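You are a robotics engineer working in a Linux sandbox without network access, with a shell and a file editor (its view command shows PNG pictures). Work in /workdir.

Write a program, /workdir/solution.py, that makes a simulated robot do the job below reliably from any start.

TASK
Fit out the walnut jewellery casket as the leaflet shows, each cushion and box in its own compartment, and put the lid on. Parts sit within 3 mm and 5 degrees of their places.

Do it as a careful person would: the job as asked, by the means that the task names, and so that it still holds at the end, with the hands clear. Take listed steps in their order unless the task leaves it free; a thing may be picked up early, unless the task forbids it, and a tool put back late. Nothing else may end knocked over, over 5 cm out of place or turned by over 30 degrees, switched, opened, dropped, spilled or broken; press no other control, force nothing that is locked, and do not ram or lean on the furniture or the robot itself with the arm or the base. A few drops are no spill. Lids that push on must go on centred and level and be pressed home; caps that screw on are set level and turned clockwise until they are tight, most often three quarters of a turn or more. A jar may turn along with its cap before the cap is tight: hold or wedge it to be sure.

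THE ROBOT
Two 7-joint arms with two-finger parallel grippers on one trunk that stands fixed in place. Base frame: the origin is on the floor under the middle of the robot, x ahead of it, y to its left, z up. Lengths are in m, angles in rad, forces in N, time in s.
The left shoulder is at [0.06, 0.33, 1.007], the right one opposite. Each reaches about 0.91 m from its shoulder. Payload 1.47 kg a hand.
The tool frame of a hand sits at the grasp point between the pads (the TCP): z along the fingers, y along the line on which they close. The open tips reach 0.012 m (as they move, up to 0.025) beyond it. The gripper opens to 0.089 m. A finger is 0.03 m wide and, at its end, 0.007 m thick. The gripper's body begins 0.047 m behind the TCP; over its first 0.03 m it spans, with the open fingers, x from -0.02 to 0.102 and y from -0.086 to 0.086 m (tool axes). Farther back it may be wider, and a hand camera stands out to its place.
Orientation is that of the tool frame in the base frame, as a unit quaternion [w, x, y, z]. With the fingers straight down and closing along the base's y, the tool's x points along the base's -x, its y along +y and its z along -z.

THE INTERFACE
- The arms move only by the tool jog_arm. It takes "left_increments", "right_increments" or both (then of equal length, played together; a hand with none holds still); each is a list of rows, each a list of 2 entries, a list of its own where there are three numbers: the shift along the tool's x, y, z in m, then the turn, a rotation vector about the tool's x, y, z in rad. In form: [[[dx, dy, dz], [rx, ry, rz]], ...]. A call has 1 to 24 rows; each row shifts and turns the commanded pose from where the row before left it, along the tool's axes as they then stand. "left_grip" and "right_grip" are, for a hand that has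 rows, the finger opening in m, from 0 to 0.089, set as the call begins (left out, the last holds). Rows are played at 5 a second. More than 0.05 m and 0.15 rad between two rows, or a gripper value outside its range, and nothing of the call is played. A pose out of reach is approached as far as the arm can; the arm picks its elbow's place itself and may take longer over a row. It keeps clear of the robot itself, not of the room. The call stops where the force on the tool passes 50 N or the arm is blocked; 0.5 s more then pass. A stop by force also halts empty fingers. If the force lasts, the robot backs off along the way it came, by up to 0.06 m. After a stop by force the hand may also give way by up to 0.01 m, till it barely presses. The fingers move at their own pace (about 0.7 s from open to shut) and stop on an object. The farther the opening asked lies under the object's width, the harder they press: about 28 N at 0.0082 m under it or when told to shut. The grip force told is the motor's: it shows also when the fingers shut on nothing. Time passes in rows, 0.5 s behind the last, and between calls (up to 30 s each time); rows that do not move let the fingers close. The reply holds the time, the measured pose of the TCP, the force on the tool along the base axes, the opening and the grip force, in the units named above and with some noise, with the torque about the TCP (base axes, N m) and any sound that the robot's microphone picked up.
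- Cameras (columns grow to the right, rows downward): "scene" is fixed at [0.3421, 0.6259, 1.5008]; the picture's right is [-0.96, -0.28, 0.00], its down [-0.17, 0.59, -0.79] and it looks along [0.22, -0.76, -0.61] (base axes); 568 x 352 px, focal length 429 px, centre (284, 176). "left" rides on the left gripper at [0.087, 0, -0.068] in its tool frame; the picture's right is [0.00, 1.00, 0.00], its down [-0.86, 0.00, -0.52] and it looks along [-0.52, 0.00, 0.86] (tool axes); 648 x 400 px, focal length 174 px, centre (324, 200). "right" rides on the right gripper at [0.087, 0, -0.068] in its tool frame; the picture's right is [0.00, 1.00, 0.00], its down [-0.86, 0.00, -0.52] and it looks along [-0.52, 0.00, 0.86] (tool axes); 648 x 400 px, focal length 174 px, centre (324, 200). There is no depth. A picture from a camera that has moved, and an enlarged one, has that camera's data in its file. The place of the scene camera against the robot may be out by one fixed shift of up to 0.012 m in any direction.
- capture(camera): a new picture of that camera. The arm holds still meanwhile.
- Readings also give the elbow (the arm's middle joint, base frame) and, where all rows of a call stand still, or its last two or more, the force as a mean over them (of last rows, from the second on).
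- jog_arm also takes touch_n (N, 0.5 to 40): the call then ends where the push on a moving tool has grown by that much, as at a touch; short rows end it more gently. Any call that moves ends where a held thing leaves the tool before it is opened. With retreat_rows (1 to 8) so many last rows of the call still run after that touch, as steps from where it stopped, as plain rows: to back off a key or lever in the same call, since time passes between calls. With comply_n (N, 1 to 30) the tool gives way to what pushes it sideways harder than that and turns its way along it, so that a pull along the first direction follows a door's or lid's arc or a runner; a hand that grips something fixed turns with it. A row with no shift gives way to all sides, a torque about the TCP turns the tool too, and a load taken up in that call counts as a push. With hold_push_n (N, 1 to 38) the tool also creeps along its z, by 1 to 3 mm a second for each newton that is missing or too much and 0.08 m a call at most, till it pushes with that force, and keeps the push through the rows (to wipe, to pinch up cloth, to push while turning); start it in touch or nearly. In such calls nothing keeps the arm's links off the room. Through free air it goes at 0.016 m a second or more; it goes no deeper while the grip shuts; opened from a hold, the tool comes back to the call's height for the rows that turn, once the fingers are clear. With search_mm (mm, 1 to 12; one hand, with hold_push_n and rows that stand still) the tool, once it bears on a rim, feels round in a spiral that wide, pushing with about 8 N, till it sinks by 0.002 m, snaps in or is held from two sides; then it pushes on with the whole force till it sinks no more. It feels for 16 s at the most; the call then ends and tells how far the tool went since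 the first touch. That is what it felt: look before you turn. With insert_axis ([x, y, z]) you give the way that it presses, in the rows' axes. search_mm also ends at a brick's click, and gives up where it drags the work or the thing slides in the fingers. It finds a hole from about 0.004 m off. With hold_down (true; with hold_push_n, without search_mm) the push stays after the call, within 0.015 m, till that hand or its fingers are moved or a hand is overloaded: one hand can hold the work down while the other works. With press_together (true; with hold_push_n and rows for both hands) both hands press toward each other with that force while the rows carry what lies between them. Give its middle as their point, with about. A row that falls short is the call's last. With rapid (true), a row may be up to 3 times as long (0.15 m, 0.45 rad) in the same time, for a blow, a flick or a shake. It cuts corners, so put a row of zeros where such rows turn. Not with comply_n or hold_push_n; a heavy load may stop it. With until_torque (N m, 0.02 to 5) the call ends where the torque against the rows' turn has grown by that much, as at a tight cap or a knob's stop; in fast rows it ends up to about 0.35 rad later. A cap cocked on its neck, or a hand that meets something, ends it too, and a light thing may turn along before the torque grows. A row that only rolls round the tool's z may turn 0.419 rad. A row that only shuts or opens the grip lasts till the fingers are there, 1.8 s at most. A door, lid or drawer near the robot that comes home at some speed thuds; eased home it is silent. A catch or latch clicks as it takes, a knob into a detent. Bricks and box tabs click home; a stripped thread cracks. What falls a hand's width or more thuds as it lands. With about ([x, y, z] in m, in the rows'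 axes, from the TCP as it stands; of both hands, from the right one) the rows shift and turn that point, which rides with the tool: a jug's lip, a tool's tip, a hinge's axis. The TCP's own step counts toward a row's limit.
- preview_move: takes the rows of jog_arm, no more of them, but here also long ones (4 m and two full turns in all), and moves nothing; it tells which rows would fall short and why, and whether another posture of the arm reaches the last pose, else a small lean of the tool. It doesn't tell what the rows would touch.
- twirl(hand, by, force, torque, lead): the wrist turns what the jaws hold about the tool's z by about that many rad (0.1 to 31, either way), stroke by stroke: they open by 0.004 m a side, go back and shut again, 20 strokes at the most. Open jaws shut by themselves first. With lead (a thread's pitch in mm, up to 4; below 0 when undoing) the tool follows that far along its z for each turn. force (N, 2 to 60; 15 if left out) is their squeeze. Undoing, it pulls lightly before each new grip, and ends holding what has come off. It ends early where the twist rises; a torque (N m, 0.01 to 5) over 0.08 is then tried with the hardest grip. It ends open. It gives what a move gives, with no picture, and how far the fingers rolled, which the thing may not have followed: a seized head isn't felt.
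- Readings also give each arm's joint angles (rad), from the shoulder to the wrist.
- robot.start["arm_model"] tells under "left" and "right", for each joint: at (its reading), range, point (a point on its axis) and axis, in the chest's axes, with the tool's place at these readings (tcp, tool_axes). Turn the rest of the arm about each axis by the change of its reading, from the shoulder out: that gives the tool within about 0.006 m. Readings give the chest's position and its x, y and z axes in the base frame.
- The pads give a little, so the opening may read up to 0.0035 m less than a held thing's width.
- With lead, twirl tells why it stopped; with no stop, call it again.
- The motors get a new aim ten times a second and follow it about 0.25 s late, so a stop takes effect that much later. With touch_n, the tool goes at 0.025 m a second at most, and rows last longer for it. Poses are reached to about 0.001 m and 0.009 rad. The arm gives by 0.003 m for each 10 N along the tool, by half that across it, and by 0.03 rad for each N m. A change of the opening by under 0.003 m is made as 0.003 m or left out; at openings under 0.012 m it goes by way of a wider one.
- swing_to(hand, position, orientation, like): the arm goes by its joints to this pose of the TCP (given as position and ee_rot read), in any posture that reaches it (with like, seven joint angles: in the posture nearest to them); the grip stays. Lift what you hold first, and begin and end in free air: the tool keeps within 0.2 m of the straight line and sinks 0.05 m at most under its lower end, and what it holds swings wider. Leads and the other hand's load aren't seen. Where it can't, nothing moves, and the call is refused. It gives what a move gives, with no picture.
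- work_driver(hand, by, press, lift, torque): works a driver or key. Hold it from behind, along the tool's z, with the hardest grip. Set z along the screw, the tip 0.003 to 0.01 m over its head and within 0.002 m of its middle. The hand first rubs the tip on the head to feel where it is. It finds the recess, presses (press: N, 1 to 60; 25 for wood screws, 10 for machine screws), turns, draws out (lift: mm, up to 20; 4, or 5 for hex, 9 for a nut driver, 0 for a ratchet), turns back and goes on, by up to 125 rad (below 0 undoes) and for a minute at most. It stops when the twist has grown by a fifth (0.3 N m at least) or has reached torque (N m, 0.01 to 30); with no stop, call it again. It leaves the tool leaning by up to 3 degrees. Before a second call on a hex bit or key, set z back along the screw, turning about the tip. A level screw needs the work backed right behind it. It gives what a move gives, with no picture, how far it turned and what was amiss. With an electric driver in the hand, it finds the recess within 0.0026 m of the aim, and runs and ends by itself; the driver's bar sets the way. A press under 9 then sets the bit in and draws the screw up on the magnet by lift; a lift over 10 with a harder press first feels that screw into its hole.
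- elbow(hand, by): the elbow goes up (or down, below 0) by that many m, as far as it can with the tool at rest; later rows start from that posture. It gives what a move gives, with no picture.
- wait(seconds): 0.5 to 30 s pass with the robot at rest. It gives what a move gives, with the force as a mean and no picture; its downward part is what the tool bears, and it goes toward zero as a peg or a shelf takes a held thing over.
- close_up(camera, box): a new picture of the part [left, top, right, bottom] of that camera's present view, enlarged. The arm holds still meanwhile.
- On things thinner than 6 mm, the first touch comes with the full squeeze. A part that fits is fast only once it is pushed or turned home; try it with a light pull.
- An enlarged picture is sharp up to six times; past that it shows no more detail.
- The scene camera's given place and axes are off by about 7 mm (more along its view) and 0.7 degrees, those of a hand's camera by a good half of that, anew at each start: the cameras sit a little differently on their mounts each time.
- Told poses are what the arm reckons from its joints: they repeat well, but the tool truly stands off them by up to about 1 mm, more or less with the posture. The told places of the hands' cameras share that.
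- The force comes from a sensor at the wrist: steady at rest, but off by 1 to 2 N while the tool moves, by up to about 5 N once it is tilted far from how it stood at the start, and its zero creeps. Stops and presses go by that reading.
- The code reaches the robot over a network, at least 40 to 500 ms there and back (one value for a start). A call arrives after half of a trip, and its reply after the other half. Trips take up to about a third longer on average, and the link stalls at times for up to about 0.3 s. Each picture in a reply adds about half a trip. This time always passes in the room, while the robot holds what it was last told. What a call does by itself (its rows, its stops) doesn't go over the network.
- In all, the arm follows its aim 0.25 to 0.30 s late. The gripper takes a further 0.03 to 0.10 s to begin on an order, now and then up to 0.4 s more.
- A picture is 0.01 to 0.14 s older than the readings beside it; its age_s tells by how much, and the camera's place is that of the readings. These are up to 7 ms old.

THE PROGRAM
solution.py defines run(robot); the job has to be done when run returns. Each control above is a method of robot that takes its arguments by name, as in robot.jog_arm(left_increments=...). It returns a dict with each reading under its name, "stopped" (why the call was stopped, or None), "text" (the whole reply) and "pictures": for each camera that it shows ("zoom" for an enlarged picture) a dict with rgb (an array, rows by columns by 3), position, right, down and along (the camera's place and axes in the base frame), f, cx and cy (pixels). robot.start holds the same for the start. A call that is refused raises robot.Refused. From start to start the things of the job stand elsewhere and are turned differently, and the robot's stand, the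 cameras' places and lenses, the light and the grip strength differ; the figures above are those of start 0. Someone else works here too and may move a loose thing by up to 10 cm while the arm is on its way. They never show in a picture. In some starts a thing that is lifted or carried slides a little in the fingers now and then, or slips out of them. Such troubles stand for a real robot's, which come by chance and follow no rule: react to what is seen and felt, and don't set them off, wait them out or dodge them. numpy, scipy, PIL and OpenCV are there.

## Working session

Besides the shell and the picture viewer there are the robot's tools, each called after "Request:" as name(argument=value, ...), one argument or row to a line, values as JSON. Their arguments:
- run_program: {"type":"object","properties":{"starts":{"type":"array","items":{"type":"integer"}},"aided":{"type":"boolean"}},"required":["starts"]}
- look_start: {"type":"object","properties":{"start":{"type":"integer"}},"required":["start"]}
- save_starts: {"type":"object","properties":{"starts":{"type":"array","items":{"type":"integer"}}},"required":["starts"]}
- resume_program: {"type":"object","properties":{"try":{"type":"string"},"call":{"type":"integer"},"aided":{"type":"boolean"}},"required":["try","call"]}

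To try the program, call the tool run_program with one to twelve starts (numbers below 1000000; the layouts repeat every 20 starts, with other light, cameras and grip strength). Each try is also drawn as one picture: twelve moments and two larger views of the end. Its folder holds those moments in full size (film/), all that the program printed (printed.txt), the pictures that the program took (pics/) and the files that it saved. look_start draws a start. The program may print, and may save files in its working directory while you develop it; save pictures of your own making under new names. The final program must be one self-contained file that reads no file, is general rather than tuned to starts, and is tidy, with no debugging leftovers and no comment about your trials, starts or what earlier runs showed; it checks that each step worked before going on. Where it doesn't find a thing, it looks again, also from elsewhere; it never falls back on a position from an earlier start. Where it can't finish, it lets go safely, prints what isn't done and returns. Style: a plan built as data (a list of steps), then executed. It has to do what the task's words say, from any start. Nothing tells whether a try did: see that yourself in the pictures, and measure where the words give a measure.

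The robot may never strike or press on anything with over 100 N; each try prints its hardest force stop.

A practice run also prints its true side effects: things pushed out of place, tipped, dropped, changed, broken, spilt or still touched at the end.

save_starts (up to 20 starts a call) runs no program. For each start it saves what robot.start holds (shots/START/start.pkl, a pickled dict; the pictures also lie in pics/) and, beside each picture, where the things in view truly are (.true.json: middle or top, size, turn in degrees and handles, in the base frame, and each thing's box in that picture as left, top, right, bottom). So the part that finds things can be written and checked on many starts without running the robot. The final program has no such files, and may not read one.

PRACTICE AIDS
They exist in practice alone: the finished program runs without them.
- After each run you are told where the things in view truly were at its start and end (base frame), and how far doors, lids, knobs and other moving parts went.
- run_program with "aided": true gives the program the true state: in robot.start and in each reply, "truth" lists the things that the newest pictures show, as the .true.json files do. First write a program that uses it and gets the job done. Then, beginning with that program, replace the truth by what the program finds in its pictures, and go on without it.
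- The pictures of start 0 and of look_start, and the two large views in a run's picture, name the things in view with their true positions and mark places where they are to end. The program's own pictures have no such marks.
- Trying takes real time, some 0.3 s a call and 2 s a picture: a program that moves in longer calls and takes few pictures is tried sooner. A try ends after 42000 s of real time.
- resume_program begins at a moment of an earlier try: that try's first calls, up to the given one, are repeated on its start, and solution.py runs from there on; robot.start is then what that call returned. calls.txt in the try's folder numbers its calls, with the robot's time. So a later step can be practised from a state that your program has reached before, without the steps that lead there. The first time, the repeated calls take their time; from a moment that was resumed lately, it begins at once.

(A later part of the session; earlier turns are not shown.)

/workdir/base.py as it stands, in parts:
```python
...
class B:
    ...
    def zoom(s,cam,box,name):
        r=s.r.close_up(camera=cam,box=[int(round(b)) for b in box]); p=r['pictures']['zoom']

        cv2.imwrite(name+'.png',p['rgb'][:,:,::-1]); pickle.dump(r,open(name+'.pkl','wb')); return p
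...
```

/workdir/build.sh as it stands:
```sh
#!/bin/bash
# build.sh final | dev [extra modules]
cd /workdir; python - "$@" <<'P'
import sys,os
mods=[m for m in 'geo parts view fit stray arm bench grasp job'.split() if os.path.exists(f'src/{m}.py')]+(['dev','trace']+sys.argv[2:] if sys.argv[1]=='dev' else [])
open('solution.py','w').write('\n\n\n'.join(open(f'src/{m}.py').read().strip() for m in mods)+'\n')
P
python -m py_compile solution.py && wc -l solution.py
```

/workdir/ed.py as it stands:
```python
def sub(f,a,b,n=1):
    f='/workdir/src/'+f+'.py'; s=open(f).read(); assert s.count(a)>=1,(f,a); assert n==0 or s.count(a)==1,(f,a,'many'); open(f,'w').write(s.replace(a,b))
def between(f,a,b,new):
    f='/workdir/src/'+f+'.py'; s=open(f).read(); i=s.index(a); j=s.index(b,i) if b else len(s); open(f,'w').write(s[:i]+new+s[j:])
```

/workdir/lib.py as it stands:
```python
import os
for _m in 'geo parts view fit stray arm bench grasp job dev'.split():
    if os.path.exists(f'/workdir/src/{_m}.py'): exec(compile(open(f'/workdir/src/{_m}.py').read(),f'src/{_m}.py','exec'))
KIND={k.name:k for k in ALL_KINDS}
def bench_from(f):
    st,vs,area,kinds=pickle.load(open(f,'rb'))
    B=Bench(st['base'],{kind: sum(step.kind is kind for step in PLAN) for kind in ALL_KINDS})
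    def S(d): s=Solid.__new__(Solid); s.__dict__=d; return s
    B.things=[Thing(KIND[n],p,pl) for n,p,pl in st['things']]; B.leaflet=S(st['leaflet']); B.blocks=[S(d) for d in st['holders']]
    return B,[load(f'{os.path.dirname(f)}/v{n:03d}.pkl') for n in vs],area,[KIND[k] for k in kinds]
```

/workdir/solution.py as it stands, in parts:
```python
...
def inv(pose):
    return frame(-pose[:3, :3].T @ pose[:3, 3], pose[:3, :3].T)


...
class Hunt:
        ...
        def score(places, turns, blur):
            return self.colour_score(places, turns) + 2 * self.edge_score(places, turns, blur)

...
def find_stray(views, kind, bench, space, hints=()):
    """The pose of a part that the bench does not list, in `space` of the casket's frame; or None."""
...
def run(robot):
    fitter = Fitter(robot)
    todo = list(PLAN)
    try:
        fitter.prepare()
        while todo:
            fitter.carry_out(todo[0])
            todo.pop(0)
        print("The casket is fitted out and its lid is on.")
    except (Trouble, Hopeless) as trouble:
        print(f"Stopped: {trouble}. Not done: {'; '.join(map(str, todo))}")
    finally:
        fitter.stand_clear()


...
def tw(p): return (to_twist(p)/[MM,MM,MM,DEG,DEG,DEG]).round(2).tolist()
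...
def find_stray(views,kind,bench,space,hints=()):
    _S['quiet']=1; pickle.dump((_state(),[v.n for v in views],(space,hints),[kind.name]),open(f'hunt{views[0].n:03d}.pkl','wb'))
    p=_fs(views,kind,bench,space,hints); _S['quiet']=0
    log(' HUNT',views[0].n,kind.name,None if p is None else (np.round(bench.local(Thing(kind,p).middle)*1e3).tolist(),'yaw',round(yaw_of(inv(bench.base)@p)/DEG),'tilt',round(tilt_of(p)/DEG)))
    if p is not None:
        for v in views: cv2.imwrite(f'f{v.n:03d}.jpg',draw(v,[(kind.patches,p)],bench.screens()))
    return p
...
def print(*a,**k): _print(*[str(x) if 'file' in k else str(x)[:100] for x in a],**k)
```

View /workdir/v/a.png

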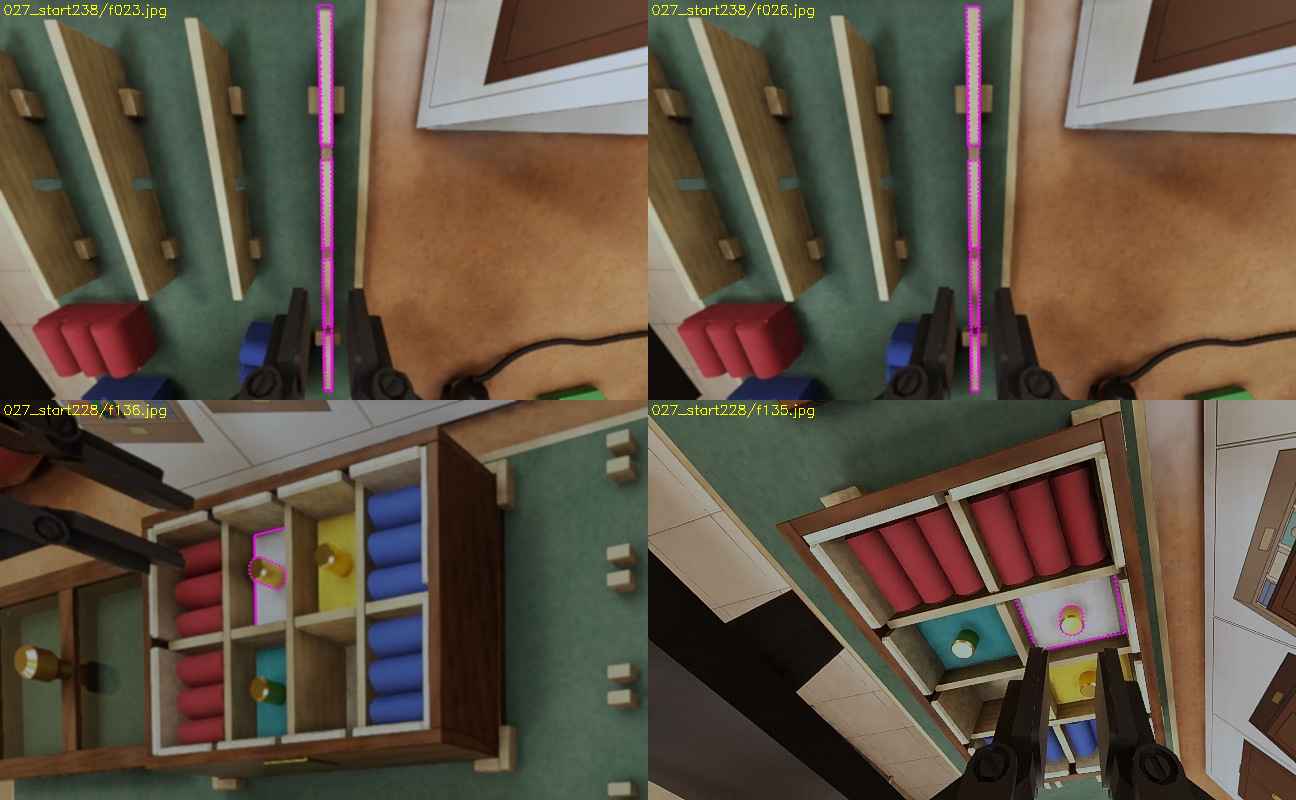

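```bash
cd /workdir && python - <<'P'
from ed import *
sub('job','    except (Trouble, Hopeless) as trouble:\n        print(f"Stopped','    except (Trouble, Hopeless, robot.Refused) as trouble:\n        print(f"Stopped')
P
./build.sh final; awk 'length>120{print FILENAME": "FNR": "length}' solution.py; grep -nE "open\(|pickle|imwrite|truth|\bprint\(|[Tt]rial|\bstarts?\b|debug|earlier|\brun\b" solution.py | cut -c1-150; md5sum solution.py
```

```text
1998 solution.py
633:        run, first, second = np.array([(axes[i], a * axes[i - 1], b * axes[i - 2])
635:        counts = np.clip(run @ self.half / (7 * MM), 1, 7).astype(int)
638:        own = np.float32(((first + second)[owner] + run[owner] * shares[:, None]) * self.half)
647:            normal = np.cross(ray, run)
690:                trial = (np.float32(places + (turns @ steps[0][:, :, None])[:, :, 0]),
692:                fresh = score(*trial, blur)
694:                places[better], turns[better], scores[better] = trial[0][better], trial[1][better], fresh[better]
771:        start = robot.start
772:        self.shoulder = np.add(start["chest position"], start["arm_model"][side]["point"][0])
777:        self._read(start)
778:        picture = start["pictures"][side]
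818:    def between(self, start, end, step=0.03, turn=0.12):
820:        first, last = self._heading(start), self._heading(end)
821:        lean = rot(-UP * first) @ start[:3, :3]
823:        shift = end[:3, 3] - start[:3, 3]
826:        return [frame(start[:3, 3] + t * shift,
882:        model = self.robot.start["arm_model"][self.side]
1365:        start, thing.pose = thing.pose, spot
1367:        thing.pose = start
1981:                print(f"{step}: {trouble}")
1986:def run(robot):
1994:        print("The casket is fitted out and its lid is on.")
1996:        print(f"Stopped: {trouble}. Not done: {'; '.join(map(str, todo))}")
647396ae48b65a7383b64457fcad57dc  solution.py
```

```bash
cd /workdir && python - <<'P'
from ed import *
sub('stray','''        run, first, second = np.array([(axes[i], a * axes[i - 1], b * axes[i - 2])
                                       for i in''','''        along, first, second = np.array([(axes[i], a * axes[i - 1], b * axes[i - 2])
                                         for i in''')
sub('stray','np.clip(run @ self.half','np.clip(along @ self.half')
sub('stray','+ run[owner] *','+ along[owner] *')
sub('stray','np.cross(ray, run)','np.cross(ray, along)')
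sub('stray','trial = (np','moved = (np')
sub('stray','score(*trial, blur)','score(*moved, blur)')
sub('stray','trial[0][better], trial[1][better]','moved[0][better], moved[1][better]')
P
./build.sh final; md5sum solution.py; OMP_NUM_THREADS=1 python - <<'P'
from lib import *
B,views,(space,hints),(kind,)=bench_from('runs/026_start219/hunt055.pkl')
print(tw(inv(B.base)@find_stray(views,kind,B,space,hints)))
P
```

```text
1998 solution.py
e74bcd04bb8c1c824906035b648bebb2  solution.py
[-67.42, -185.5, -0.14, 0.23, -0.23, -100.98]
```

Request:
run_program(
  starts=[300,301,302,303,304,305,306,307,308,309],
)

```text
start 300: the program ran to its end; ended at 849 s after 486 calls; force stops 0; side effects: none; picture: runs/028_start300/film.png
truly, at the start (base frame, m): long divider middle [0.72, -0.36, 0.838], turned -94.0 degrees; short divider middle [0.67, -0.322, 0.838], turned -94.0 degrees; short divider middle [0.615, -0.318, 0.838], turned -94.0 degrees; short divider middle [0.56, -0.314, 0.838], turned -94.0 degrees; ring cushion middle [0.553, -0.419, 0.838], turned -94.0 degrees; ring cushion middle [0.713, -0.505, 0.838], turned 166.0 degrees; ring cushion middle [0.643, -0.425, 0.838], turned -94.0 degrees; ring cushion middle [0.611, -0.489, 0.838], turned 0.0 degrees; enamel earring box middle [0.584, 0.195, 0.838], turned -4.0 degrees; enamel earring box middle [0.566, 0.119, 0.838], turned 38.0 degrees; enamel earring box middle [0.557, 0.031, 0.838], turned -107.0 degrees; glazed casket lid middle [0.7, 0.152, 0.841], turned -94.0 degrees; walnut jewellery casket middle [0.671, -0.101, 0.845], turned -94.0 degrees; casket work board middle [0.645, -0.13, 0.822], turned -94.0 degrees; wide middle drawer middle [0.671, 0.064, 0.708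], slid to 0.0 (shut 0.0, open 0.24)
truly, at the end (base frame, m): long divider middle [0.672, -0.101, 0.844], turned -94.0 degrees; short divider middle [0.669, -0.151, 0.844], turned 176.0 degrees; short divider middle [0.676, -0.051, 0.844], turned 176.0 degrees; short divider middle [0.672, -0.101, 0.844], turned 176.0 degrees; ring cushion middle [0.708, -0.029, 0.844], turned -93.0 degrees; ring cushion middle [0.646, -0.024, 0.844], turned -95.0 degrees; ring cushion middle [0.635, -0.173, 0.844], turned -95.0 degrees; ring cushion middle [0.697, -0.178, 0.844], turned 86.0 degrees; enamel earring box middle [0.705, -0.078, 0.844], turned -94.0 degrees; enamel earring box middle [0.701, -0.129, 0.844], turned 86.0 degrees; enamel earring box middle [0.643, -0.074, 0.844], turned -94.0 degrees; glazed casket lid middle [0.672, -0.102, 0.879], turned -94.0 degrees
truly, parts that move: wide middle drawer slides from 0 (shut) to 240 (open) mm: 0 at the start, 0 to 0 on the way, 0 at the end; hair dryer switch turns from 0 (shut) to 50 (open) degrees: -0 at the start, -0 to -0 on the way, -0 at the end; roller drawer slides from 0 (shut) to 240 (open) mm: 0 at the start, 0 to 0 on the way, 0 at the end; curling wand switch turns from 0 (shut) to 50 (open) degrees: -0 at the start, -0 to -0 on the way, -0 at the end
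yellow box, back, third from the left: the right arm was stopped: stopped in row 6 (right hand): the held thing left the tool; the commanded pose is now the measured one
The casket is fitted out and its lid is on.

start 301: the program ran to its end; ended at 741 s after 458 calls; force stops 0; side effects: none; picture: runs/028_start301/film.png
truly, at the start (base frame, m): long divider middle [0.699, -0.208, 0.839], turned -89.0 degrees; short divider middle [0.646, -0.174, 0.839], turned -89.0 degrees; short divider middle [0.591, -0.176, 0.839], turned -89.0 degrees; short divider middle [0.536, -0.177, 0.839], turned -89.0 degrees; ring cushion middle [0.538, -0.282, 0.839], turned -89.0 degrees; ring cushion middle [0.656, -0.365, 0.839], turned -43.0 degrees; ring cushion middle [0.628, -0.28, 0.839], turned -89.0 degrees; ring cushion middle [0.571, -0.397, 0.836], turned 11.0 degrees; enamel earring box middle [0.514, 0.362, 0.84], turned -156.0 degrees; enamel earring box middle [0.507, 0.259, 0.84], turned 56.0 degrees; enamel earring box middle [0.517, 0.143, 0.84], turned 1.0 degrees; glazed casket lid middle [0.632, 0.301, 0.842], turned -89.0 degrees; walnut jewellery casket middle [0.627, 0.045, 0.846], turned -89.0 degrees; casket work board middle [0.603, 0.015, 0.823], turned -89.0 degrees; wide middle drawer middle [0.611, 0.21, 0.709], slid to 0.0 (shut 0.0, open 0.24)
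truly, at the end (base frame, m): long divider middle [0.628, 0.045, 0.845], turned -89.0 degrees; short divider middle [0.629, -0.005, 0.845], turned -178.0 degrees; short divider middle [0.627, 0.095, 0.845], turned -178.0 degrees; short divider middle [0.628, 0.044, 0.845], turned -179.0 degrees; ring cushion middle [0.594, 0.119, 0.845], turned -89.0 degrees; ring cushion middle [0.657, 0.121, 0.845], turned -89.0 degrees; ring cushion middle [0.598, -0.03, 0.845], turned -89.0 degrees; ring cushion middle [0.662, -0.028, 0.845], turned 91.0 degrees; enamel earring box middle [0.658, 0.071, 0.846], turned 91.0 degrees; enamel earring box middle [0.66, 0.021, 0.846], turned -88.0 degrees; enamel earring box middle [0.596, 0.068, 0.846], turned -89.0 degrees; glazed casket lid middle [0.628, 0.045, 0.88], turned -89.0 degrees; rose face cloth middle [0.625, -0.603, 0.815], its own corners [[0.738, -0.736, 0.815], [0.758, -0.498, 0.815], [0.517, -0.476, 0.815], [0.498, -0.714, 0.815]], 100% lying open
truly, parts that move: wide middle drawer slides from 0 (shut) to 240 (open) mm: 0 at the start, 0 to 0 on the way, 0 at the end; roller drawer slides from 0 (shut) to 240 (open) mm: 0 at the start, 0 to 0 on the way, 0 at the end; curling wand switch turns from 0 (shut) to 50 (open) degrees: -0 at the start, -0 to -0 on the way, -0 at the end
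The casket is fitted out and its lid is on.

start 302: the program ran to its end; ended at 804 s after 455 calls; force stops 0; side effects: none; picture: runs/028_start302/film.png
truly, at the start (base frame, m): long divider middle [0.716, -0.212, 0.855], turned -86.0 degrees; short divider middle [0.662, -0.181, 0.855], turned -86.0 degrees; short divider middle [0.607, -0.184, 0.855], turned -86.0 degrees; short divider middle [0.552, -0.187, 0.855], turned -86.0 degrees; ring cushion middle [0.521, 0.027, 0.855], turned -12.0 degrees; ring cushion middle [0.653, -0.358, 0.855], turned -86.0 degrees; ring cushion middle [0.619, -0.293, 0.855], turned -12.0 degrees; ring cushion middle [0.586, -0.406, 0.851], turned 96.0 degrees; enamel earring box middle [0.496, 0.362, 0.855], turned -99.0 degrees; enamel earring box middle [0.514, 0.267, 0.855], turned 125.0 degrees; enamel earring box middle [0.522, 0.131, 0.855], turned 4.0 degrees; glazed casket lid middle [0.63, 0.293, 0.858], turned -86.0 degrees; walnut jewellery casket middle [0.635, 0.038, 0.862], turned -86.0 degrees; casket work board middle [0.613, 0.007, 0.838], turned -86.0 degrees
truly, at the end (base frame, m): long divider middle [0.635, 0.038, 0.861], turned -87.0 degrees; short divider middle [0.636, 0.038, 0.861], turned -177.0 degrees; short divider middle [0.632, 0.089, 0.861], turned -177.0 degrees; short divider middle [0.638, -0.012, 0.861], turned -176.0 degrees; ring cushion middle [0.662, 0.115, 0.861], turned -87.0 degrees; ring cushion middle [0.599, 0.111, 0.861], turned -87.0 degrees; ring cushion middle [0.609, -0.038, 0.861], turned -87.0 degrees; ring cushion middle [0.67, -0.035, 0.861], turned 93.0 degrees; enamel earring box middle [0.666, 0.065, 0.861], turned 93.0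 degrees; enamel earring box middle [0.668, 0.014, 0.861], turned 94.0 degrees; enamel earring box middle [0.603, 0.06, 0.861], turned -87.0 degrees; glazed casket lid middle [0.636, 0.038, 0.896], turned -87.0 degrees
truly, parts that move: wide middle drawer slides from 0 (shut) to 240 (open) mm: 0 at the start, 0 to 0 on the way, 0 at the end; roller drawer slides from 0 (shut) to 240 (open) mm: 0 at the start, 0 to 0 on the way, 0 at the end; curling wand switch turns from 0 (shut) to 50 (open) degrees: -0 at the start, -0 to -0 on the way, -0 at the end; cream drawer slides from 0 (shut) to 240 (open) mm: 0 at the start, 0 to 0 on the way, 0 at the end
The casket is fitted out and its lid is on.

start 303: the program ran to its end; ended at 733 s after 459 calls; force stops 0; side effects: none; picture: runs/028_start303/film.png
truly, at the start (base frame, m): long divider middle [0.699, -0.142, 0.849], turned -84.0 degrees; short divider middle [0.643, -0.112, 0.849], turned -84.0 degrees; short divider middle [0.588, -0.118, 0.849], turned -84.0 degrees; short divider middle [0.534, -0.124, 0.849], turned -84.0 degrees; ring cushion middle [0.545, -0.228, 0.848], turned -84.0 degrees; ring cushion middle [0.642, -0.29, 0.848], turned -84.0 degrees; ring cushion middle [0.506, -0.016, 0.848], turned 19.0 degrees; ring cushion middle [0.552, -0.3, 0.848], turned -84.0 degrees; enamel earring box middle [0.471, 0.355, 0.849], turned -74.0 degrees; enamel earring box middle [0.472, 0.257, 0.849], turned -9.0 degrees; enamel earring box middle [0.476, 0.173, 0.849], turned 16.0 degrees; glazed casket lid middle [0.591, 0.36, 0.852], turned -84.0 degrees; walnut jewellery casket middle [0.607, 0.105, 0.856], turned -84.0 degrees; casket work board middle [0.586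, 0.073, 0.832], turned -84.0 degrees; rose face cloth middle [0.656, -0.542, 0.824], its own corners [[0.78, -0.665, 0.825], [0.781, -0.426, 0.825], [0.539, -0.423, 0.825], [0.539, -0.662, 0.825]], 100% lying open
truly, at the end (base frame, m): long divider middle [0.607, 0.105, 0.855], turned -84.0 degrees; short divider middle [0.612, 0.056, 0.855], turned -174.0 degrees; short divider middle [0.602, 0.155, 0.855], turned -174.0 degrees; short divider middle [0.607, 0.105, 0.855], turned -174.0 degrees; ring cushion middle [0.63, 0.182, 0.854], turned -84.0 degrees; ring cushion middle [0.568, 0.177, 0.854], turned -84.0 degrees; ring cushion middle [0.583, 0.027, 0.854], turned 96.0 degrees; ring cushion middle [0.646, 0.033, 0.854], turned -84.0 degrees; enamel earring box middle [0.635, 0.133, 0.855], turned 95.0 degrees; enamel earring box middle [0.641, 0.083, 0.855], turned -84.0 degrees; enamel earring box middle [0.574, 0.126, 0.855], turned -84.0 degrees; glazed casket lid middle [0.608, 0.105, 0.89], turned -84.0 degrees; rose face cloth middle [0.656, -0.542, 0.824], its own corners [[0.78, -0.665, 0.825], [0.781, -0.426, 0.825], [0.539, -0.423, 0.825], [0.539, -0.662, 0.825]], 100% lying open
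truly, parts that move: wide middle drawer slides from 0 (shut) to 240 (open) mm: 0 at the start, 0 to 0 on the way, 0 at the end; roller drawer slides from 0 (shut) to 240 (open) mm: 0 at the start, 0 to 0 on the way, 0 at the end; curling wand switch turns from 0 (shut) to 50 (open) degrees: -0 at the start, -0 to -0 on the way, -0 at the end
lid, on the rim: the lid is not where it was
The casket is fitted out and its lid is on.

start 304: the program ran to its end; ended at 741 s after 429 calls; force stops 0; side effects: none; picture: runs/028_start304/film.png
truly, at the start (base frame, m): long divider middle [0.743, -0.179, 0.844], turned -84.0 degrees; short divider middle [0.687, -0.15, 0.844], turned -84.0 degrees; short divider middle [0.633, -0.155, 0.844], turned -84.0 degrees; short divider middle [0.578, -0.161, 0.844], turned -84.0 degrees; ring cushion middle [0.589, -0.266, 0.844], turned -84.0 degrees; ring cushion middle [0.708, -0.353, 0.844], turned -15.0 degrees; ring cushion middle [0.542, -0.058, 0.844], turned 74.0 degrees; ring cushion middle [0.633, -0.355, 0.844], turned 83.0 degrees; enamel earring box middle [0.507, 0.333, 0.844], turned -95.0 degrees; enamel earring box middle [0.525, 0.251, 0.844], turned 6.0 degrees; enamel earring box middle [0.517, 0.184, 0.844], turned -93.0 degrees; glazed casket lid middle [0.636, 0.322, 0.847], turned -84.0 degrees
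truly, at the end (base frame, m): long divider middle [0.652, 0.067, 0.85], turned -84.0 degrees; short divider middle [0.647, 0.117, 0.85], turned -174.0 degrees; short divider middle [0.658, 0.017, 0.85], turned -174.0 degrees; short divider middle [0.652, 0.067, 0.85], turned -174.0 degrees; ring cushion middle [0.613, 0.139, 0.85], turned -85.0 degrees; ring cushion middle [0.675, 0.144, 0.85], turned -84.0 degrees; ring cushion middle [0.628, -0.01, 0.85], turned 96.0 degrees; ring cushion middle [0.69, -0.005, 0.85], turned 96.0 degrees; enamel earring box middle [0.681, 0.095, 0.85], turned 96.0 degrees; enamel earring box middle [0.686, 0.045, 0.85], turned -84.0 degrees; enamel earring box middle [0.619, 0.088, 0.85], turned -84.0 degrees; glazed casket lid middle [0.652, 0.068, 0.885], turned -84.0 degrees
truly, parts that move: wide middle drawer slides from 0 (shut) to 240 (open) mm: 0 at the start, 0 to 0 on the way, 0 at the end; curling wand switch turns from 0 (shut) to 50 (open) degrees: -0 at the start, -0 to -0 on the way, -0 at the end; roller drawer slides from 0 (shut) to 240 (open) mm: 0 at the start, 0 to 0 on the way, 0 at the end
The casket is fitted out and its lid is on.

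start 305: the program ran to its end; ended at 750 s after 442 calls; force stops 0; side effects: none; picture: runs/028_start305/film.png
truly, at the start (base frame, m): long divider middle [0.744, -0.211, 0.837], turned -95.0 degrees; short divider middle [0.696, -0.171, 0.837], turned -95.0 degrees; short divider middle [0.641, -0.166, 0.837], turned -95.0 degrees; short divider middle [0.586, -0.161, 0.837], turned -95.0 degrees; ring cushion middle [0.577, -0.266, 0.837], turned -95.0 degrees; ring cushion middle [0.679, -0.388, 0.835], turned 39.0 degrees; ring cushion middle [0.666, -0.274, 0.837], turned -95.0 degrees; ring cushion middle [0.594, -0.343, 0.837], turned -95.0 degrees; enamel earring box middle [0.62, 0.386, 0.838], turned 4.0 degrees; enamel earring box middle [0.597, 0.298, 0.838], turned 160.0 degrees; enamel earring box middle [0.585, 0.05, 0.838], turned 10.0 degrees; glazed casket lid middle [0.736, 0.302, 0.84], turned -95.0 degrees; casket work board middle [0.675, 0.021, 0.821], turned -95.0 degrees; walnut jewellery casket middle [0.702, 0.049, 0.844], turned -95.0 degrees
truly, at the end (base frame, m): long divider middle [0.702, 0.049, 0.843], turned -95.0 degrees; short divider middle [0.703, 0.049, 0.843], turned 175.0 degrees; short divider middle [0.707, 0.099, 0.843], turned 175.0 degrees; short divider middle [0.698, -0.001, 0.843], turned 174.0 degrees; ring cushion middle [0.741, 0.121, 0.843], turned -95.0 degrees; ring cushion middle [0.678, 0.126, 0.843], turned 85.0 degrees; ring cushion middle [0.726, -0.029, 0.843], turned -95.0 degrees; ring cushion middle [0.664, -0.022, 0.843], turned -96.0 degrees; enamel earring box middle [0.736, 0.071, 0.844], turned 85.0 degrees; enamel earring box middle [0.731, 0.021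, 0.844], turned 85.0 degrees; enamel earring box middle [0.674, 0.077, 0.844], turned -95.0 degrees; glazed casket lid middle [0.703, 0.049, 0.878], turned -95.0 degrees; rose face cloth middle [0.626, -0.595, 0.813], its own corners [[0.724, -0.74, 0.813], [0.77, -0.506, 0.813], [0.534, -0.456, 0.813], [0.487, -0.691, 0.813]], 100% lying open
truly, parts that move: wide middle drawer slides from 0 (shut) to 240 (open) mm: 0 at the start, 0 to 0 on the way, 0 at the end; hair dryer switch turns from 0 (shut) to 50 (open) degrees: -0 at the start, -0 to -0 on the way, -0 at the end; curling wand switch turns from 0 (shut) to 50 (open) degrees: -0 at the start, -0 to -0 on the way, -0 at the end; roller drawer slides from 0 (shut) to 240 (open) mm: 0 at the start, 0 to 0 on the way, 0 at the end
white box, back, second from the left: the white box is not where it was
The casket is fitted out and its lid is on.

start 306: the program ran to its end; ended at 873 s after 505 calls; force stops 0; side effects: none; picture: runs/028_start306/film.png
truly, at the start (base frame, m): long divider middle [0.716, -0.125, 0.838], turned -85.0 degrees; short divider middle [0.661, -0.095, 0.838], turned -85.0 degrees; short divider middle [0.607, -0.1, 0.838], turned -85.0 degrees; short divider middle [0.552, -0.105, 0.838], turned -85.0 degrees; ring cushion middle [0.561, -0.21, 0.838], turned -85.0 degrees; ring cushion middle [0.733, -0.297, 0.838], turned 110.0 degrees; ring cushion middle [0.768, -0.179, 0.832], turned -178.0 degrees; ring cushion middle [0.645, -0.28, 0.838], turned -165.0 degrees; enamel earring box middle [0.483, 0.493, 0.834], turned -77.0 degrees; enamel earring box middle [0.503, 0.307, 0.838], turned 5.0 degrees; enamel earring box middle [0.512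, 0.213, 0.838], turned 5.0 degrees; glazed casket lid middle [0.616, 0.378, 0.841], turned -85.0 degrees; walnut jewellery casket middle [0.628, 0.123, 0.845], turned -85.0 degrees; casket work board middle [0.606, 0.091, 0.821], turned -85.0 degrees; rose face cloth middle [0.669, -0.525, 0.814], its own corners [[0.791, -0.649, 0.814], [0.795, -0.41, 0.814], [0.554, -0.404, 0.814], [0.55, -0.643, 0.814]], 100% lying open
truly, at the end (base frame, m): long divider middle [0.629, 0.123, 0.844], turned -85.0 degrees; short divider middle [0.634, 0.074, 0.844], turned -175.0 degrees; short divider middle [0.63, 0.123, 0.844], turned -175.0 degrees; short divider middle [0.625, 0.172, 0.844], turned 5.0 degrees; ring cushion middle [0.653, 0.201, 0.844], turned -85.0 degrees; ring cushion middle [0.591, 0.196, 0.844], turned 96.0 degrees; ring cushion middle [0.604, 0.045, 0.844], turned -86.0 degrees; ring cushion middle [0.667, 0.05, 0.844], turned -85.0 degrees; enamel earring box middle [0.659, 0.151, 0.844], turned -85.0 degrees; enamel earring box middle [0.663, 0.1, 0.844], turned -85.0 degrees; enamel earring box middle [0.596, 0.145, 0.844], turned -85.0 degrees; glazed casket lid middle [0.629, 0.122, 0.879], turned -85.0 degrees; rose face cloth middle [0.669, -0.525, 0.814], its own corners [[0.791, -0.649, 0.814], [0.795, -0.41, 0.814], [0.554, -0.404, 0.814], [0.55, -0.643, 0.814]], 100% lying open
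truly, parts that move: wide middle drawer slides from 0 (shut) to 240 (open) mm: 0 at the start, 0 to 0 on the way, 0 at the end; wax heat dial turns from 0 (shut) to 140 (open) degrees: 0 at the start, 0 to 0 on the way, 0 at the end; hair dryer switch turns from 0 (shut) to 50 (open) degrees: -0 at the start, -0 to -0 on the way, -0 at the end; curling wand switch turns from 0 (shut) to 50 (open) degrees: -0 at the start, -0 to -0 on the way, -0 at the end; clip drawer slides from 0 (shut) to 240 (open) mm: 0 at the start, 0 to 0 on the way, 0 at the end; lavender oil bottle pump slides from 0 (shut) to 14 (open) mm: -0 at the start, -0 to -0 on the way, -0 at the end
The casket is fitted out and its lid is on.

start 307: the program ran to its end; ended at 850 s after 441 calls; force stops 0; side effects: none; picture: runs/028_start307/film.png
truly, at the start (base frame, m): long divider middle [0.688, -0.098, 0.846], turned -86.0 degrees; short divider middle [0.634, -0.067, 0.846], turned -86.0 degrees; short divider middle [0.579, -0.071, 0.846], turned -86.0 degrees; short divider middle [0.524, -0.075, 0.846], turned -86.0 degrees; ring cushion middle [0.532, -0.18, 0.846], turned -86.0 degrees; ring cushion middle [0.603, -0.25, 0.846], turned -120.0 degrees; ring cushion middle [0.708, -0.257, 0.846], turned 57.0 degrees; ring cushion middle [0.519, -0.277, 0.846], turned 33.0 degrees; enamel earring box middle [0.475, 0.433, 0.846], turned 4.0 degrees; enamel earring box middle [0.482, 0.338, 0.846], turned 4.0 degrees; enamel earring box middle [0.489, 0.243, 0.846], turned 4.0 degrees; glazed casket lid middle [0.595, 0.407, 0.849], turned -86.0 degrees; walnut jewellery casket middle [0.603, 0.151, 0.853], turned -86.0 degrees; casket work board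 middle [0.582, 0.12, 0.83], turned -86.0 degrees
truly, at the end (base frame, m): long divider middle [0.605, 0.152, 0.852], turned -86.0 degrees; short divider middle [0.609, 0.102, 0.852], turned -176.0 degrees; short divider middle [0.601, 0.201, 0.852], turned 4.0 degrees; short divider middle [0.605, 0.152, 0.852], turned -176.0 degrees; ring cushion middle [0.63, 0.229, 0.852], turned -86.0 degrees; ring cushion middle [0.568, 0.225, 0.852], turned -86.0 degrees; ring cushion middle [0.641, 0.079, 0.852], turned 94.0 degrees; ring cushion middle [0.578, 0.075, 0.852], turned 94.0 degrees; enamel earring box middle [0.635, 0.179, 0.852], turned -86.0 degrees; enamel earring box middle [0.638, 0.129, 0.852], turned -86.0 degrees; enamel earring box middle [0.572, 0.175, 0.852], turned -86.0 degrees; glazed casket lid middle [0.604, 0.152, 0.887], turned -86.0 degrees; rose face cloth middle [0.635, -0.496, 0.822], its own corners [[0.755, -0.623, 0.822], [0.763, -0.384, 0.822], [0.521, -0.374, 0.822], [0.514, -0.613, 0.822]], 100% lying open; walnut jewellery casket middle [0.604, 0.152, 0.853], turned -86.0 degrees; wide middle drawer middle [0.579, 0.315, 0.716], slid to 0.0 (shut 0.0, open 0.24)
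truly, parts that move: wide middle drawer slides from 0 (shut) to 240 (open) mm: 0 at the start, 0 to 0 on the way, 0 at the end; roller drawer slides from 0 (shut) to 240 (open) mm: 0 at the start, 0 to 0 on the way, 0 at the end; curling wand switch turns from 0 (shut) to 50 (open) degrees: -0 at the start, -0 to -0 on the way, -0 at the end
The casket is fitted out and its lid is on.

start 308: the program ran to its end; ended at 738 s after 432 calls; force stops 0; side effects: none; picture: runs/028_start308/film.png
truly, at the start (base frame, m): long divider middle [0.7, -0.127, 0.84], turned -86.0 degrees; short divider middle [0.645, -0.096, 0.84], turned -86.0 degrees; short divider middle [0.591, -0.1, 0.84], turned -86.0 degrees; short divider middle [0.536, -0.103, 0.84], turned -86.0 degrees; ring cushion middle [0.543, -0.208, 0.84], turned -86.0 degrees; ring cushion middle [0.745, -0.297, 0.838], turned 61.0 degrees; ring cushion middle [0.633, -0.202, 0.84], turned -86.0 degrees; ring cushion middle [0.532, -0.321, 0.838], turned 42.0 degrees; enamel earring box middle [0.483, 0.473, 0.841], turned 100.0 degrees; enamel earring box middle [0.482, 0.346, 0.841], turned 75.0 degrees; enamel earring box middle [0.503, 0.215, 0.841], turned 4.0 degrees; glazed casket lid middle [0.61, 0.378, 0.843], turned -86.0 degrees; walnut jewellery casket middle [0.617, 0.123, 0.847], turned -86.0 degrees; casket work board middle [0.595, 0.091, 0.824], turned -86.0 degrees
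truly, at the end (base frame, m): long divider middle [0.617, 0.123, 0.846], turned -86.0 degrees; short divider middle [0.621, 0.073, 0.846], turned -176.0 degrees; short divider middle [0.614, 0.172, 0.846], turned 4.0 degrees; short divider middle [0.618, 0.123, 0.846], turned -176.0 degrees; ring cushion middle [0.643, 0.2, 0.846], turned -86.0 degrees; ring cushion middle [0.581, 0.196, 0.846], turned 94.0 degrees; ring cushion middle [0.591, 0.047, 0.846], turned -86.0 degrees; ring cushion middle [0.653, 0.05, 0.846], turned 94.0 degrees; enamel earring box middle [0.647, 0.15, 0.847], turned 94.0 degrees; enamel earring box middle [0.651, 0.1, 0.847], turned 94.0 degrees; enamel earring box middle [0.585, 0.145, 0.847], turned -87.0 degrees; glazed casket lid middle [0.618, 0.123, 0.881], turned -86.0 degrees; rose face cloth middle [0.643, -0.525, 0.816], its own corners [[0.763, -0.653, 0.816], [0.772, -0.414, 0.816], [0.53, -0.402, 0.816], [0.521, -0.641, 0.816]], 100% lying open
truly, parts that move: wide middle drawer slides from 0 (shut) to 240 (open) mm: 0 at the start, 0 to 0 on the way, 0 at the end; hair dryer switch turns from 0 (shut) to 50 (open) degrees: -0 at the start, -0 to -0 on the way, -0 at the end; curling wand switch turns from 0 (shut) to 50 (open) degrees: -0 at the start, -0 to -0 on the way, -0 at the end; roller drawer slides from 0 (shut) to 240 (open) mm: 0 at the start, 0 to 0 on the way, 0 at the end
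The casket is fitted out and its lid is on.

start 309: the program ran to its end; ended at 831 s after 483 calls; force stops 0; side effects: none; picture: runs/028_start309/film.png
truly, at the start (base frame, m): long divider middle [0.646, -0.28, 0.845], turned -96.0 degrees; short divider middle [0.597, -0.24, 0.845], turned -96.0 degrees; short divider middle [0.543, -0.234, 0.845], turned -96.0 degrees; short divider middle [0.488, -0.228, 0.845], turned -96.0 degrees; ring cushion middle [0.477, -0.333, 0.845], turned -96.0 degrees; ring cushion middle [0.544, -0.428, 0.845], turned -50.0 degrees; ring cushion middle [0.674, -0.435, 0.84], turned 143.0 degrees; ring cushion middle [0.47, -0.404, 0.845], turned -96.0 degrees; enamel earring box middle [0.529, 0.28, 0.845], turned -6.0 degrees; enamel earring box middle [0.528, 0.37, 0.843], turned 62.0 degrees; enamel earring box middle [0.516, 0.156, 0.845], turned 38.0 degrees; glazed casket lid middle [0.643, 0.233, 0.848], turned -96.0 degrees; walnut jewellery casket middle [0.606, -0.019, 0.852], turned -96.0 degrees; casket work board middle [0.579, -0.047, 0.828], turned -96.0 degrees; casket leaflet middle [0.817, -0.027, 0.95], turned -94.0 degrees; wide middle drawer middle [0.611, 0.146, 0.714], slid to 0.0 (shut 0.0, open 0.24)
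truly, at the end (base frame, m): long divider middle [0.607, -0.02, 0.851], turned -96.0 degrees; short divider middle [0.602, -0.07, 0.851], turned 174.0 degrees; short divider middle [0.612, 0.03, 0.851], turned 174.0 degrees; short divider middle [0.607, -0.02, 0.851], turned 174.0 degrees; ring cushion middle [0.582, 0.058, 0.851], turned 84.0 degrees; ring cushion middle [0.645, 0.051, 0.851], turned -96.0 degrees; ring cushion middle [0.567, -0.092, 0.851], turned -96.0 degrees; ring cushion middle [0.63, -0.098, 0.851], turned -97.0 degrees; enamel earring box middle [0.64, 0.001, 0.851], turned -96.0 degrees; enamel earring box middle [0.635, -0.048, 0.851], turned -96.0 degrees; enamel earring box middle [0.578, 0.008, 0.851], turned -96.0 degrees; glazed casket lid middle [0.607, -0.02, 0.886], turned -96.0 degrees; rose face cloth middle [0.523, -0.663, 0.821], its own corners [[0.619, -0.808, 0.821], [0.669, -0.575, 0.821], [0.432, -0.523, 0.821], [0.383, -0.756, 0.821]], 100% lying open; roller drawer middle [0.561, -0.354, 0.696], slid to 0.0 (shut 0.0, open 0.24)
truly, parts that move: wide middle drawer slides from 0 (shut) to 240 (open) mm: 0 at the start, 0 to 0 on the way, 0 at the end; roller drawer slides from 0 (shut) to 240 (open) mm: 0 at the start, 0 to 0 on the way, 0 at the end; curling wand switch turns from 0 (shut) to 50 (open) degrees: -0 at the start, -0 to -0 on the way, -0 at the end
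red cushion, front left: the right arm fell short of its aim
The casket is fitted out and its lid is on.
```

```bash
cd /workdir; cat > chk.py <<'P'
import numpy as np,sys
# per line: start | casket x y z yaw | 12 parts x y z yaw (mm, degrees): long, 3 short, 4 cushions, 3 boxes, lid
PL=[[(0,0)],[(0,-50),(0,0),(0,50)],[(a,b) for a in(-31.25,31.25) for b in(-75,75)],[(-31.25,25),(31.25,25),(31.25,-25)],[(0,0)]]
G=[0,1,1,1,2,2,2,2,3,3,3,4]
for l in sys.stdin:
    s,c,p=l.split('|'); c=np.array(c.split(),float); p=np.array(p.replace(',',' ').split(),float).reshape(12,4)
    a=np.radians(c[3]+90); R=np.array([[np.cos(a),-np.sin(a)],[np.sin(a),np.cos(a)]]); used=set(); E=[];A=[]
    for g,q in zip(G,p):
        xy=(q[:2]-c[:2])@R; d=[np.linalg.norm(xy-t) for t in PL[g]]; used.add((g,int(np.argmin(d))))
        E.append(np.hypot(min(d),q[2]-c[2]-(34 if g==4 else -1))); A.append(abs((q[3]-c[3]-90*(g==1)+90)%180-90))
    print(s,'places',len(used),'worst mm %.1f'%max(E),'worst deg',max(A))
P
python chk.py <<'E'
300|671 -101 845 -94|672 -101 844 -94,669 -151 844 176,676 -51 844 176,672 -101 844 176,708 -29 844 -93,646 -24 844 -95,635 -173 844 -95,697 -178 844 86,705 -78 844 -94,701 -129 844 86,643 -74 844 -94,672 -102 879 -94
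301|627 45 846 -89|628 45 845 -89,629 -5 845 -178,627 95 845 -178,628 44 845 -179,594 119 845 -89,657 121 845 -89,598 -30 845 -89,662 -28 845 91,658 71 846 91,660 21 846 -88,596 68 846 -89,628 45 880 -89
302|635 38 862 -86|635 38 861 -87,636 38 861 -177,632 89 861 -177,638 -12 861 -176,662 115 861 -87,599 111 861 -87,609 -38 861 -87,670 -35 861 93,666 65 861 93,668 14 861 94,603 60 861 -87,636 38 896 -87
303|607 105 856 -84|607 105 855 -84,612 56 855 -174,602 155 855 -174,607 105 855 -174,630 182 854 -84,568 177 854 -84,583 27 854 96,646 33 854 -84,635 133 855 95,641 83 855 -84,574 126 855 -84,608 105 890 -84
304|651 68 851 -84|652 67 850 -84,647 117 850 -174,658 17 850 -174,652 67 850 -174,613 139 850 -85,675 144 850 -84,628 -10 850 96,690 -5 850 96,681 95 850 96,686 45 850 -84,619 88 850 -84,652 68 885 -84
305|702 49 844 -95|702 49 843 -95,703 49 843 175,707 99 843 175,698 -1 843 174,741 121 843 -95,678 126 843 85,726 -29 843 -95,664 -22 843 -96,736 71 844 85,731 21 844 85,674 77 844 -95,703 49 878 -95
306|628 123 845 -85|629 123 844 -85,634 74 844 -175,630 123 844 -175,625 172 844 5,653 201 844 -85,591 196 844 96,604 45 844 -86,667 50 844 -85,659 151 844 -85,663 100 844 -85,596 145 844 -85,629 122 879 -85
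307|604 152 853 -86|605 152 852 -86,609 102 852 -176,601 201 852 4,605 152 852 -176,630 229 852 -86,568 225 852 -86,641 79 852 94,578 75 852 94,635 179 852 -86,638 129 852 -86,572 175 852 -86,604 152 887 -86
308|617 123 847 -86|617 123 846 -86,621 73 846 -176,614 172 846 4,618 123 846 -176,643 200 846 -86,581 196 846 94,591 47 846 -86,653 50 846 94,647 150 847 94,651 100 847 94,585 145 847 -87,618 123 881 -86
309|606 -19 852 -96|607 -20 851 -96,602 -70 851 174,612 30 851 174,607 -20 851 174,582 58 851 84,645 51 851 -96,567 -92 851 -96,630 -98 851 -97,640 1 851 -96,635 -48 851 -96,578 8 851 -96,607 -20 886 -96
E
python - <<'P'
import glob,cv2,numpy as np
T=[]
for s in range(300,310):
    f=sorted(glob.glob(f'runs/028_start{s}/pics/*zoom.png'))[-1]; im=cv2.resize(cv2.imread(f),(324,200),interpolation=cv2.INTER_AREA); cv2.putText(im,str(s),(4,16),0,.55,(0,255,255),2); T.append(im)
T+= [T[0]*0]*2
cv2.imwrite('v/a.png',np.vstack([np.hstack(T[i:i+4]) for i in (0,4,8)]))
P
head -c 600 runs/028_start309/calls.txt
```

```text
300 places 12 worst mm 1.5 worst deg 1.0
301 places 12 worst mm 2.8 worst deg 1.0
302 places 12 worst mm 1.6 worst deg 1.0
303 places 12 worst mm 1.3 worst deg 1.0
304 places 12 worst mm 2.3 worst deg 1.0
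305 places 12 worst mm 1.4 worst deg 1.0
306 places 12 worst mm 2.1 worst deg 1.0
307 places 12 worst mm 1.6 worst deg 0.0
308 places 12 worst mm 1.6 worst deg 1.0
309 places 12 worst mm 1.8 worst deg 1.0
1 4.0 s jog_arm
2 7.0 s jog_arm
3 9.3 s jog_arm
4 10.6 s swing_to
5 10.7 s capture
6 14.7 s jog_arm
7 17.7 s jog_arm
8 19.4 s jog_arm
9 20.3 s swing_to
10 20.4 s capture
11 24.8 s jog_arm
12 24.9 s capture
13 31.1 s jog_arm
14 35.2 s jog_arm
15 35.3 s capture
16 39.1 s jog_arm
17 43.5 s jog_arm
18 43.6 s close_up
19 47.4 s jog_arm
20 51.2 s jog_arm
21 51.4 s close_up
22 55.3 s jog_arm
23 55.4 s close_up
24 57.6 s jog_arm
25 59.6 s jog_arm
26 59.8 s close_up
27 61.7 s jog_arm
28 61.8 s close_up
29 63.5 s wait
30 67.5 s jog_arm
31 71.8 s jog_arm
32 71.9 s close_up
33 75.8 s jog_arm
34 79.9 s jog
```

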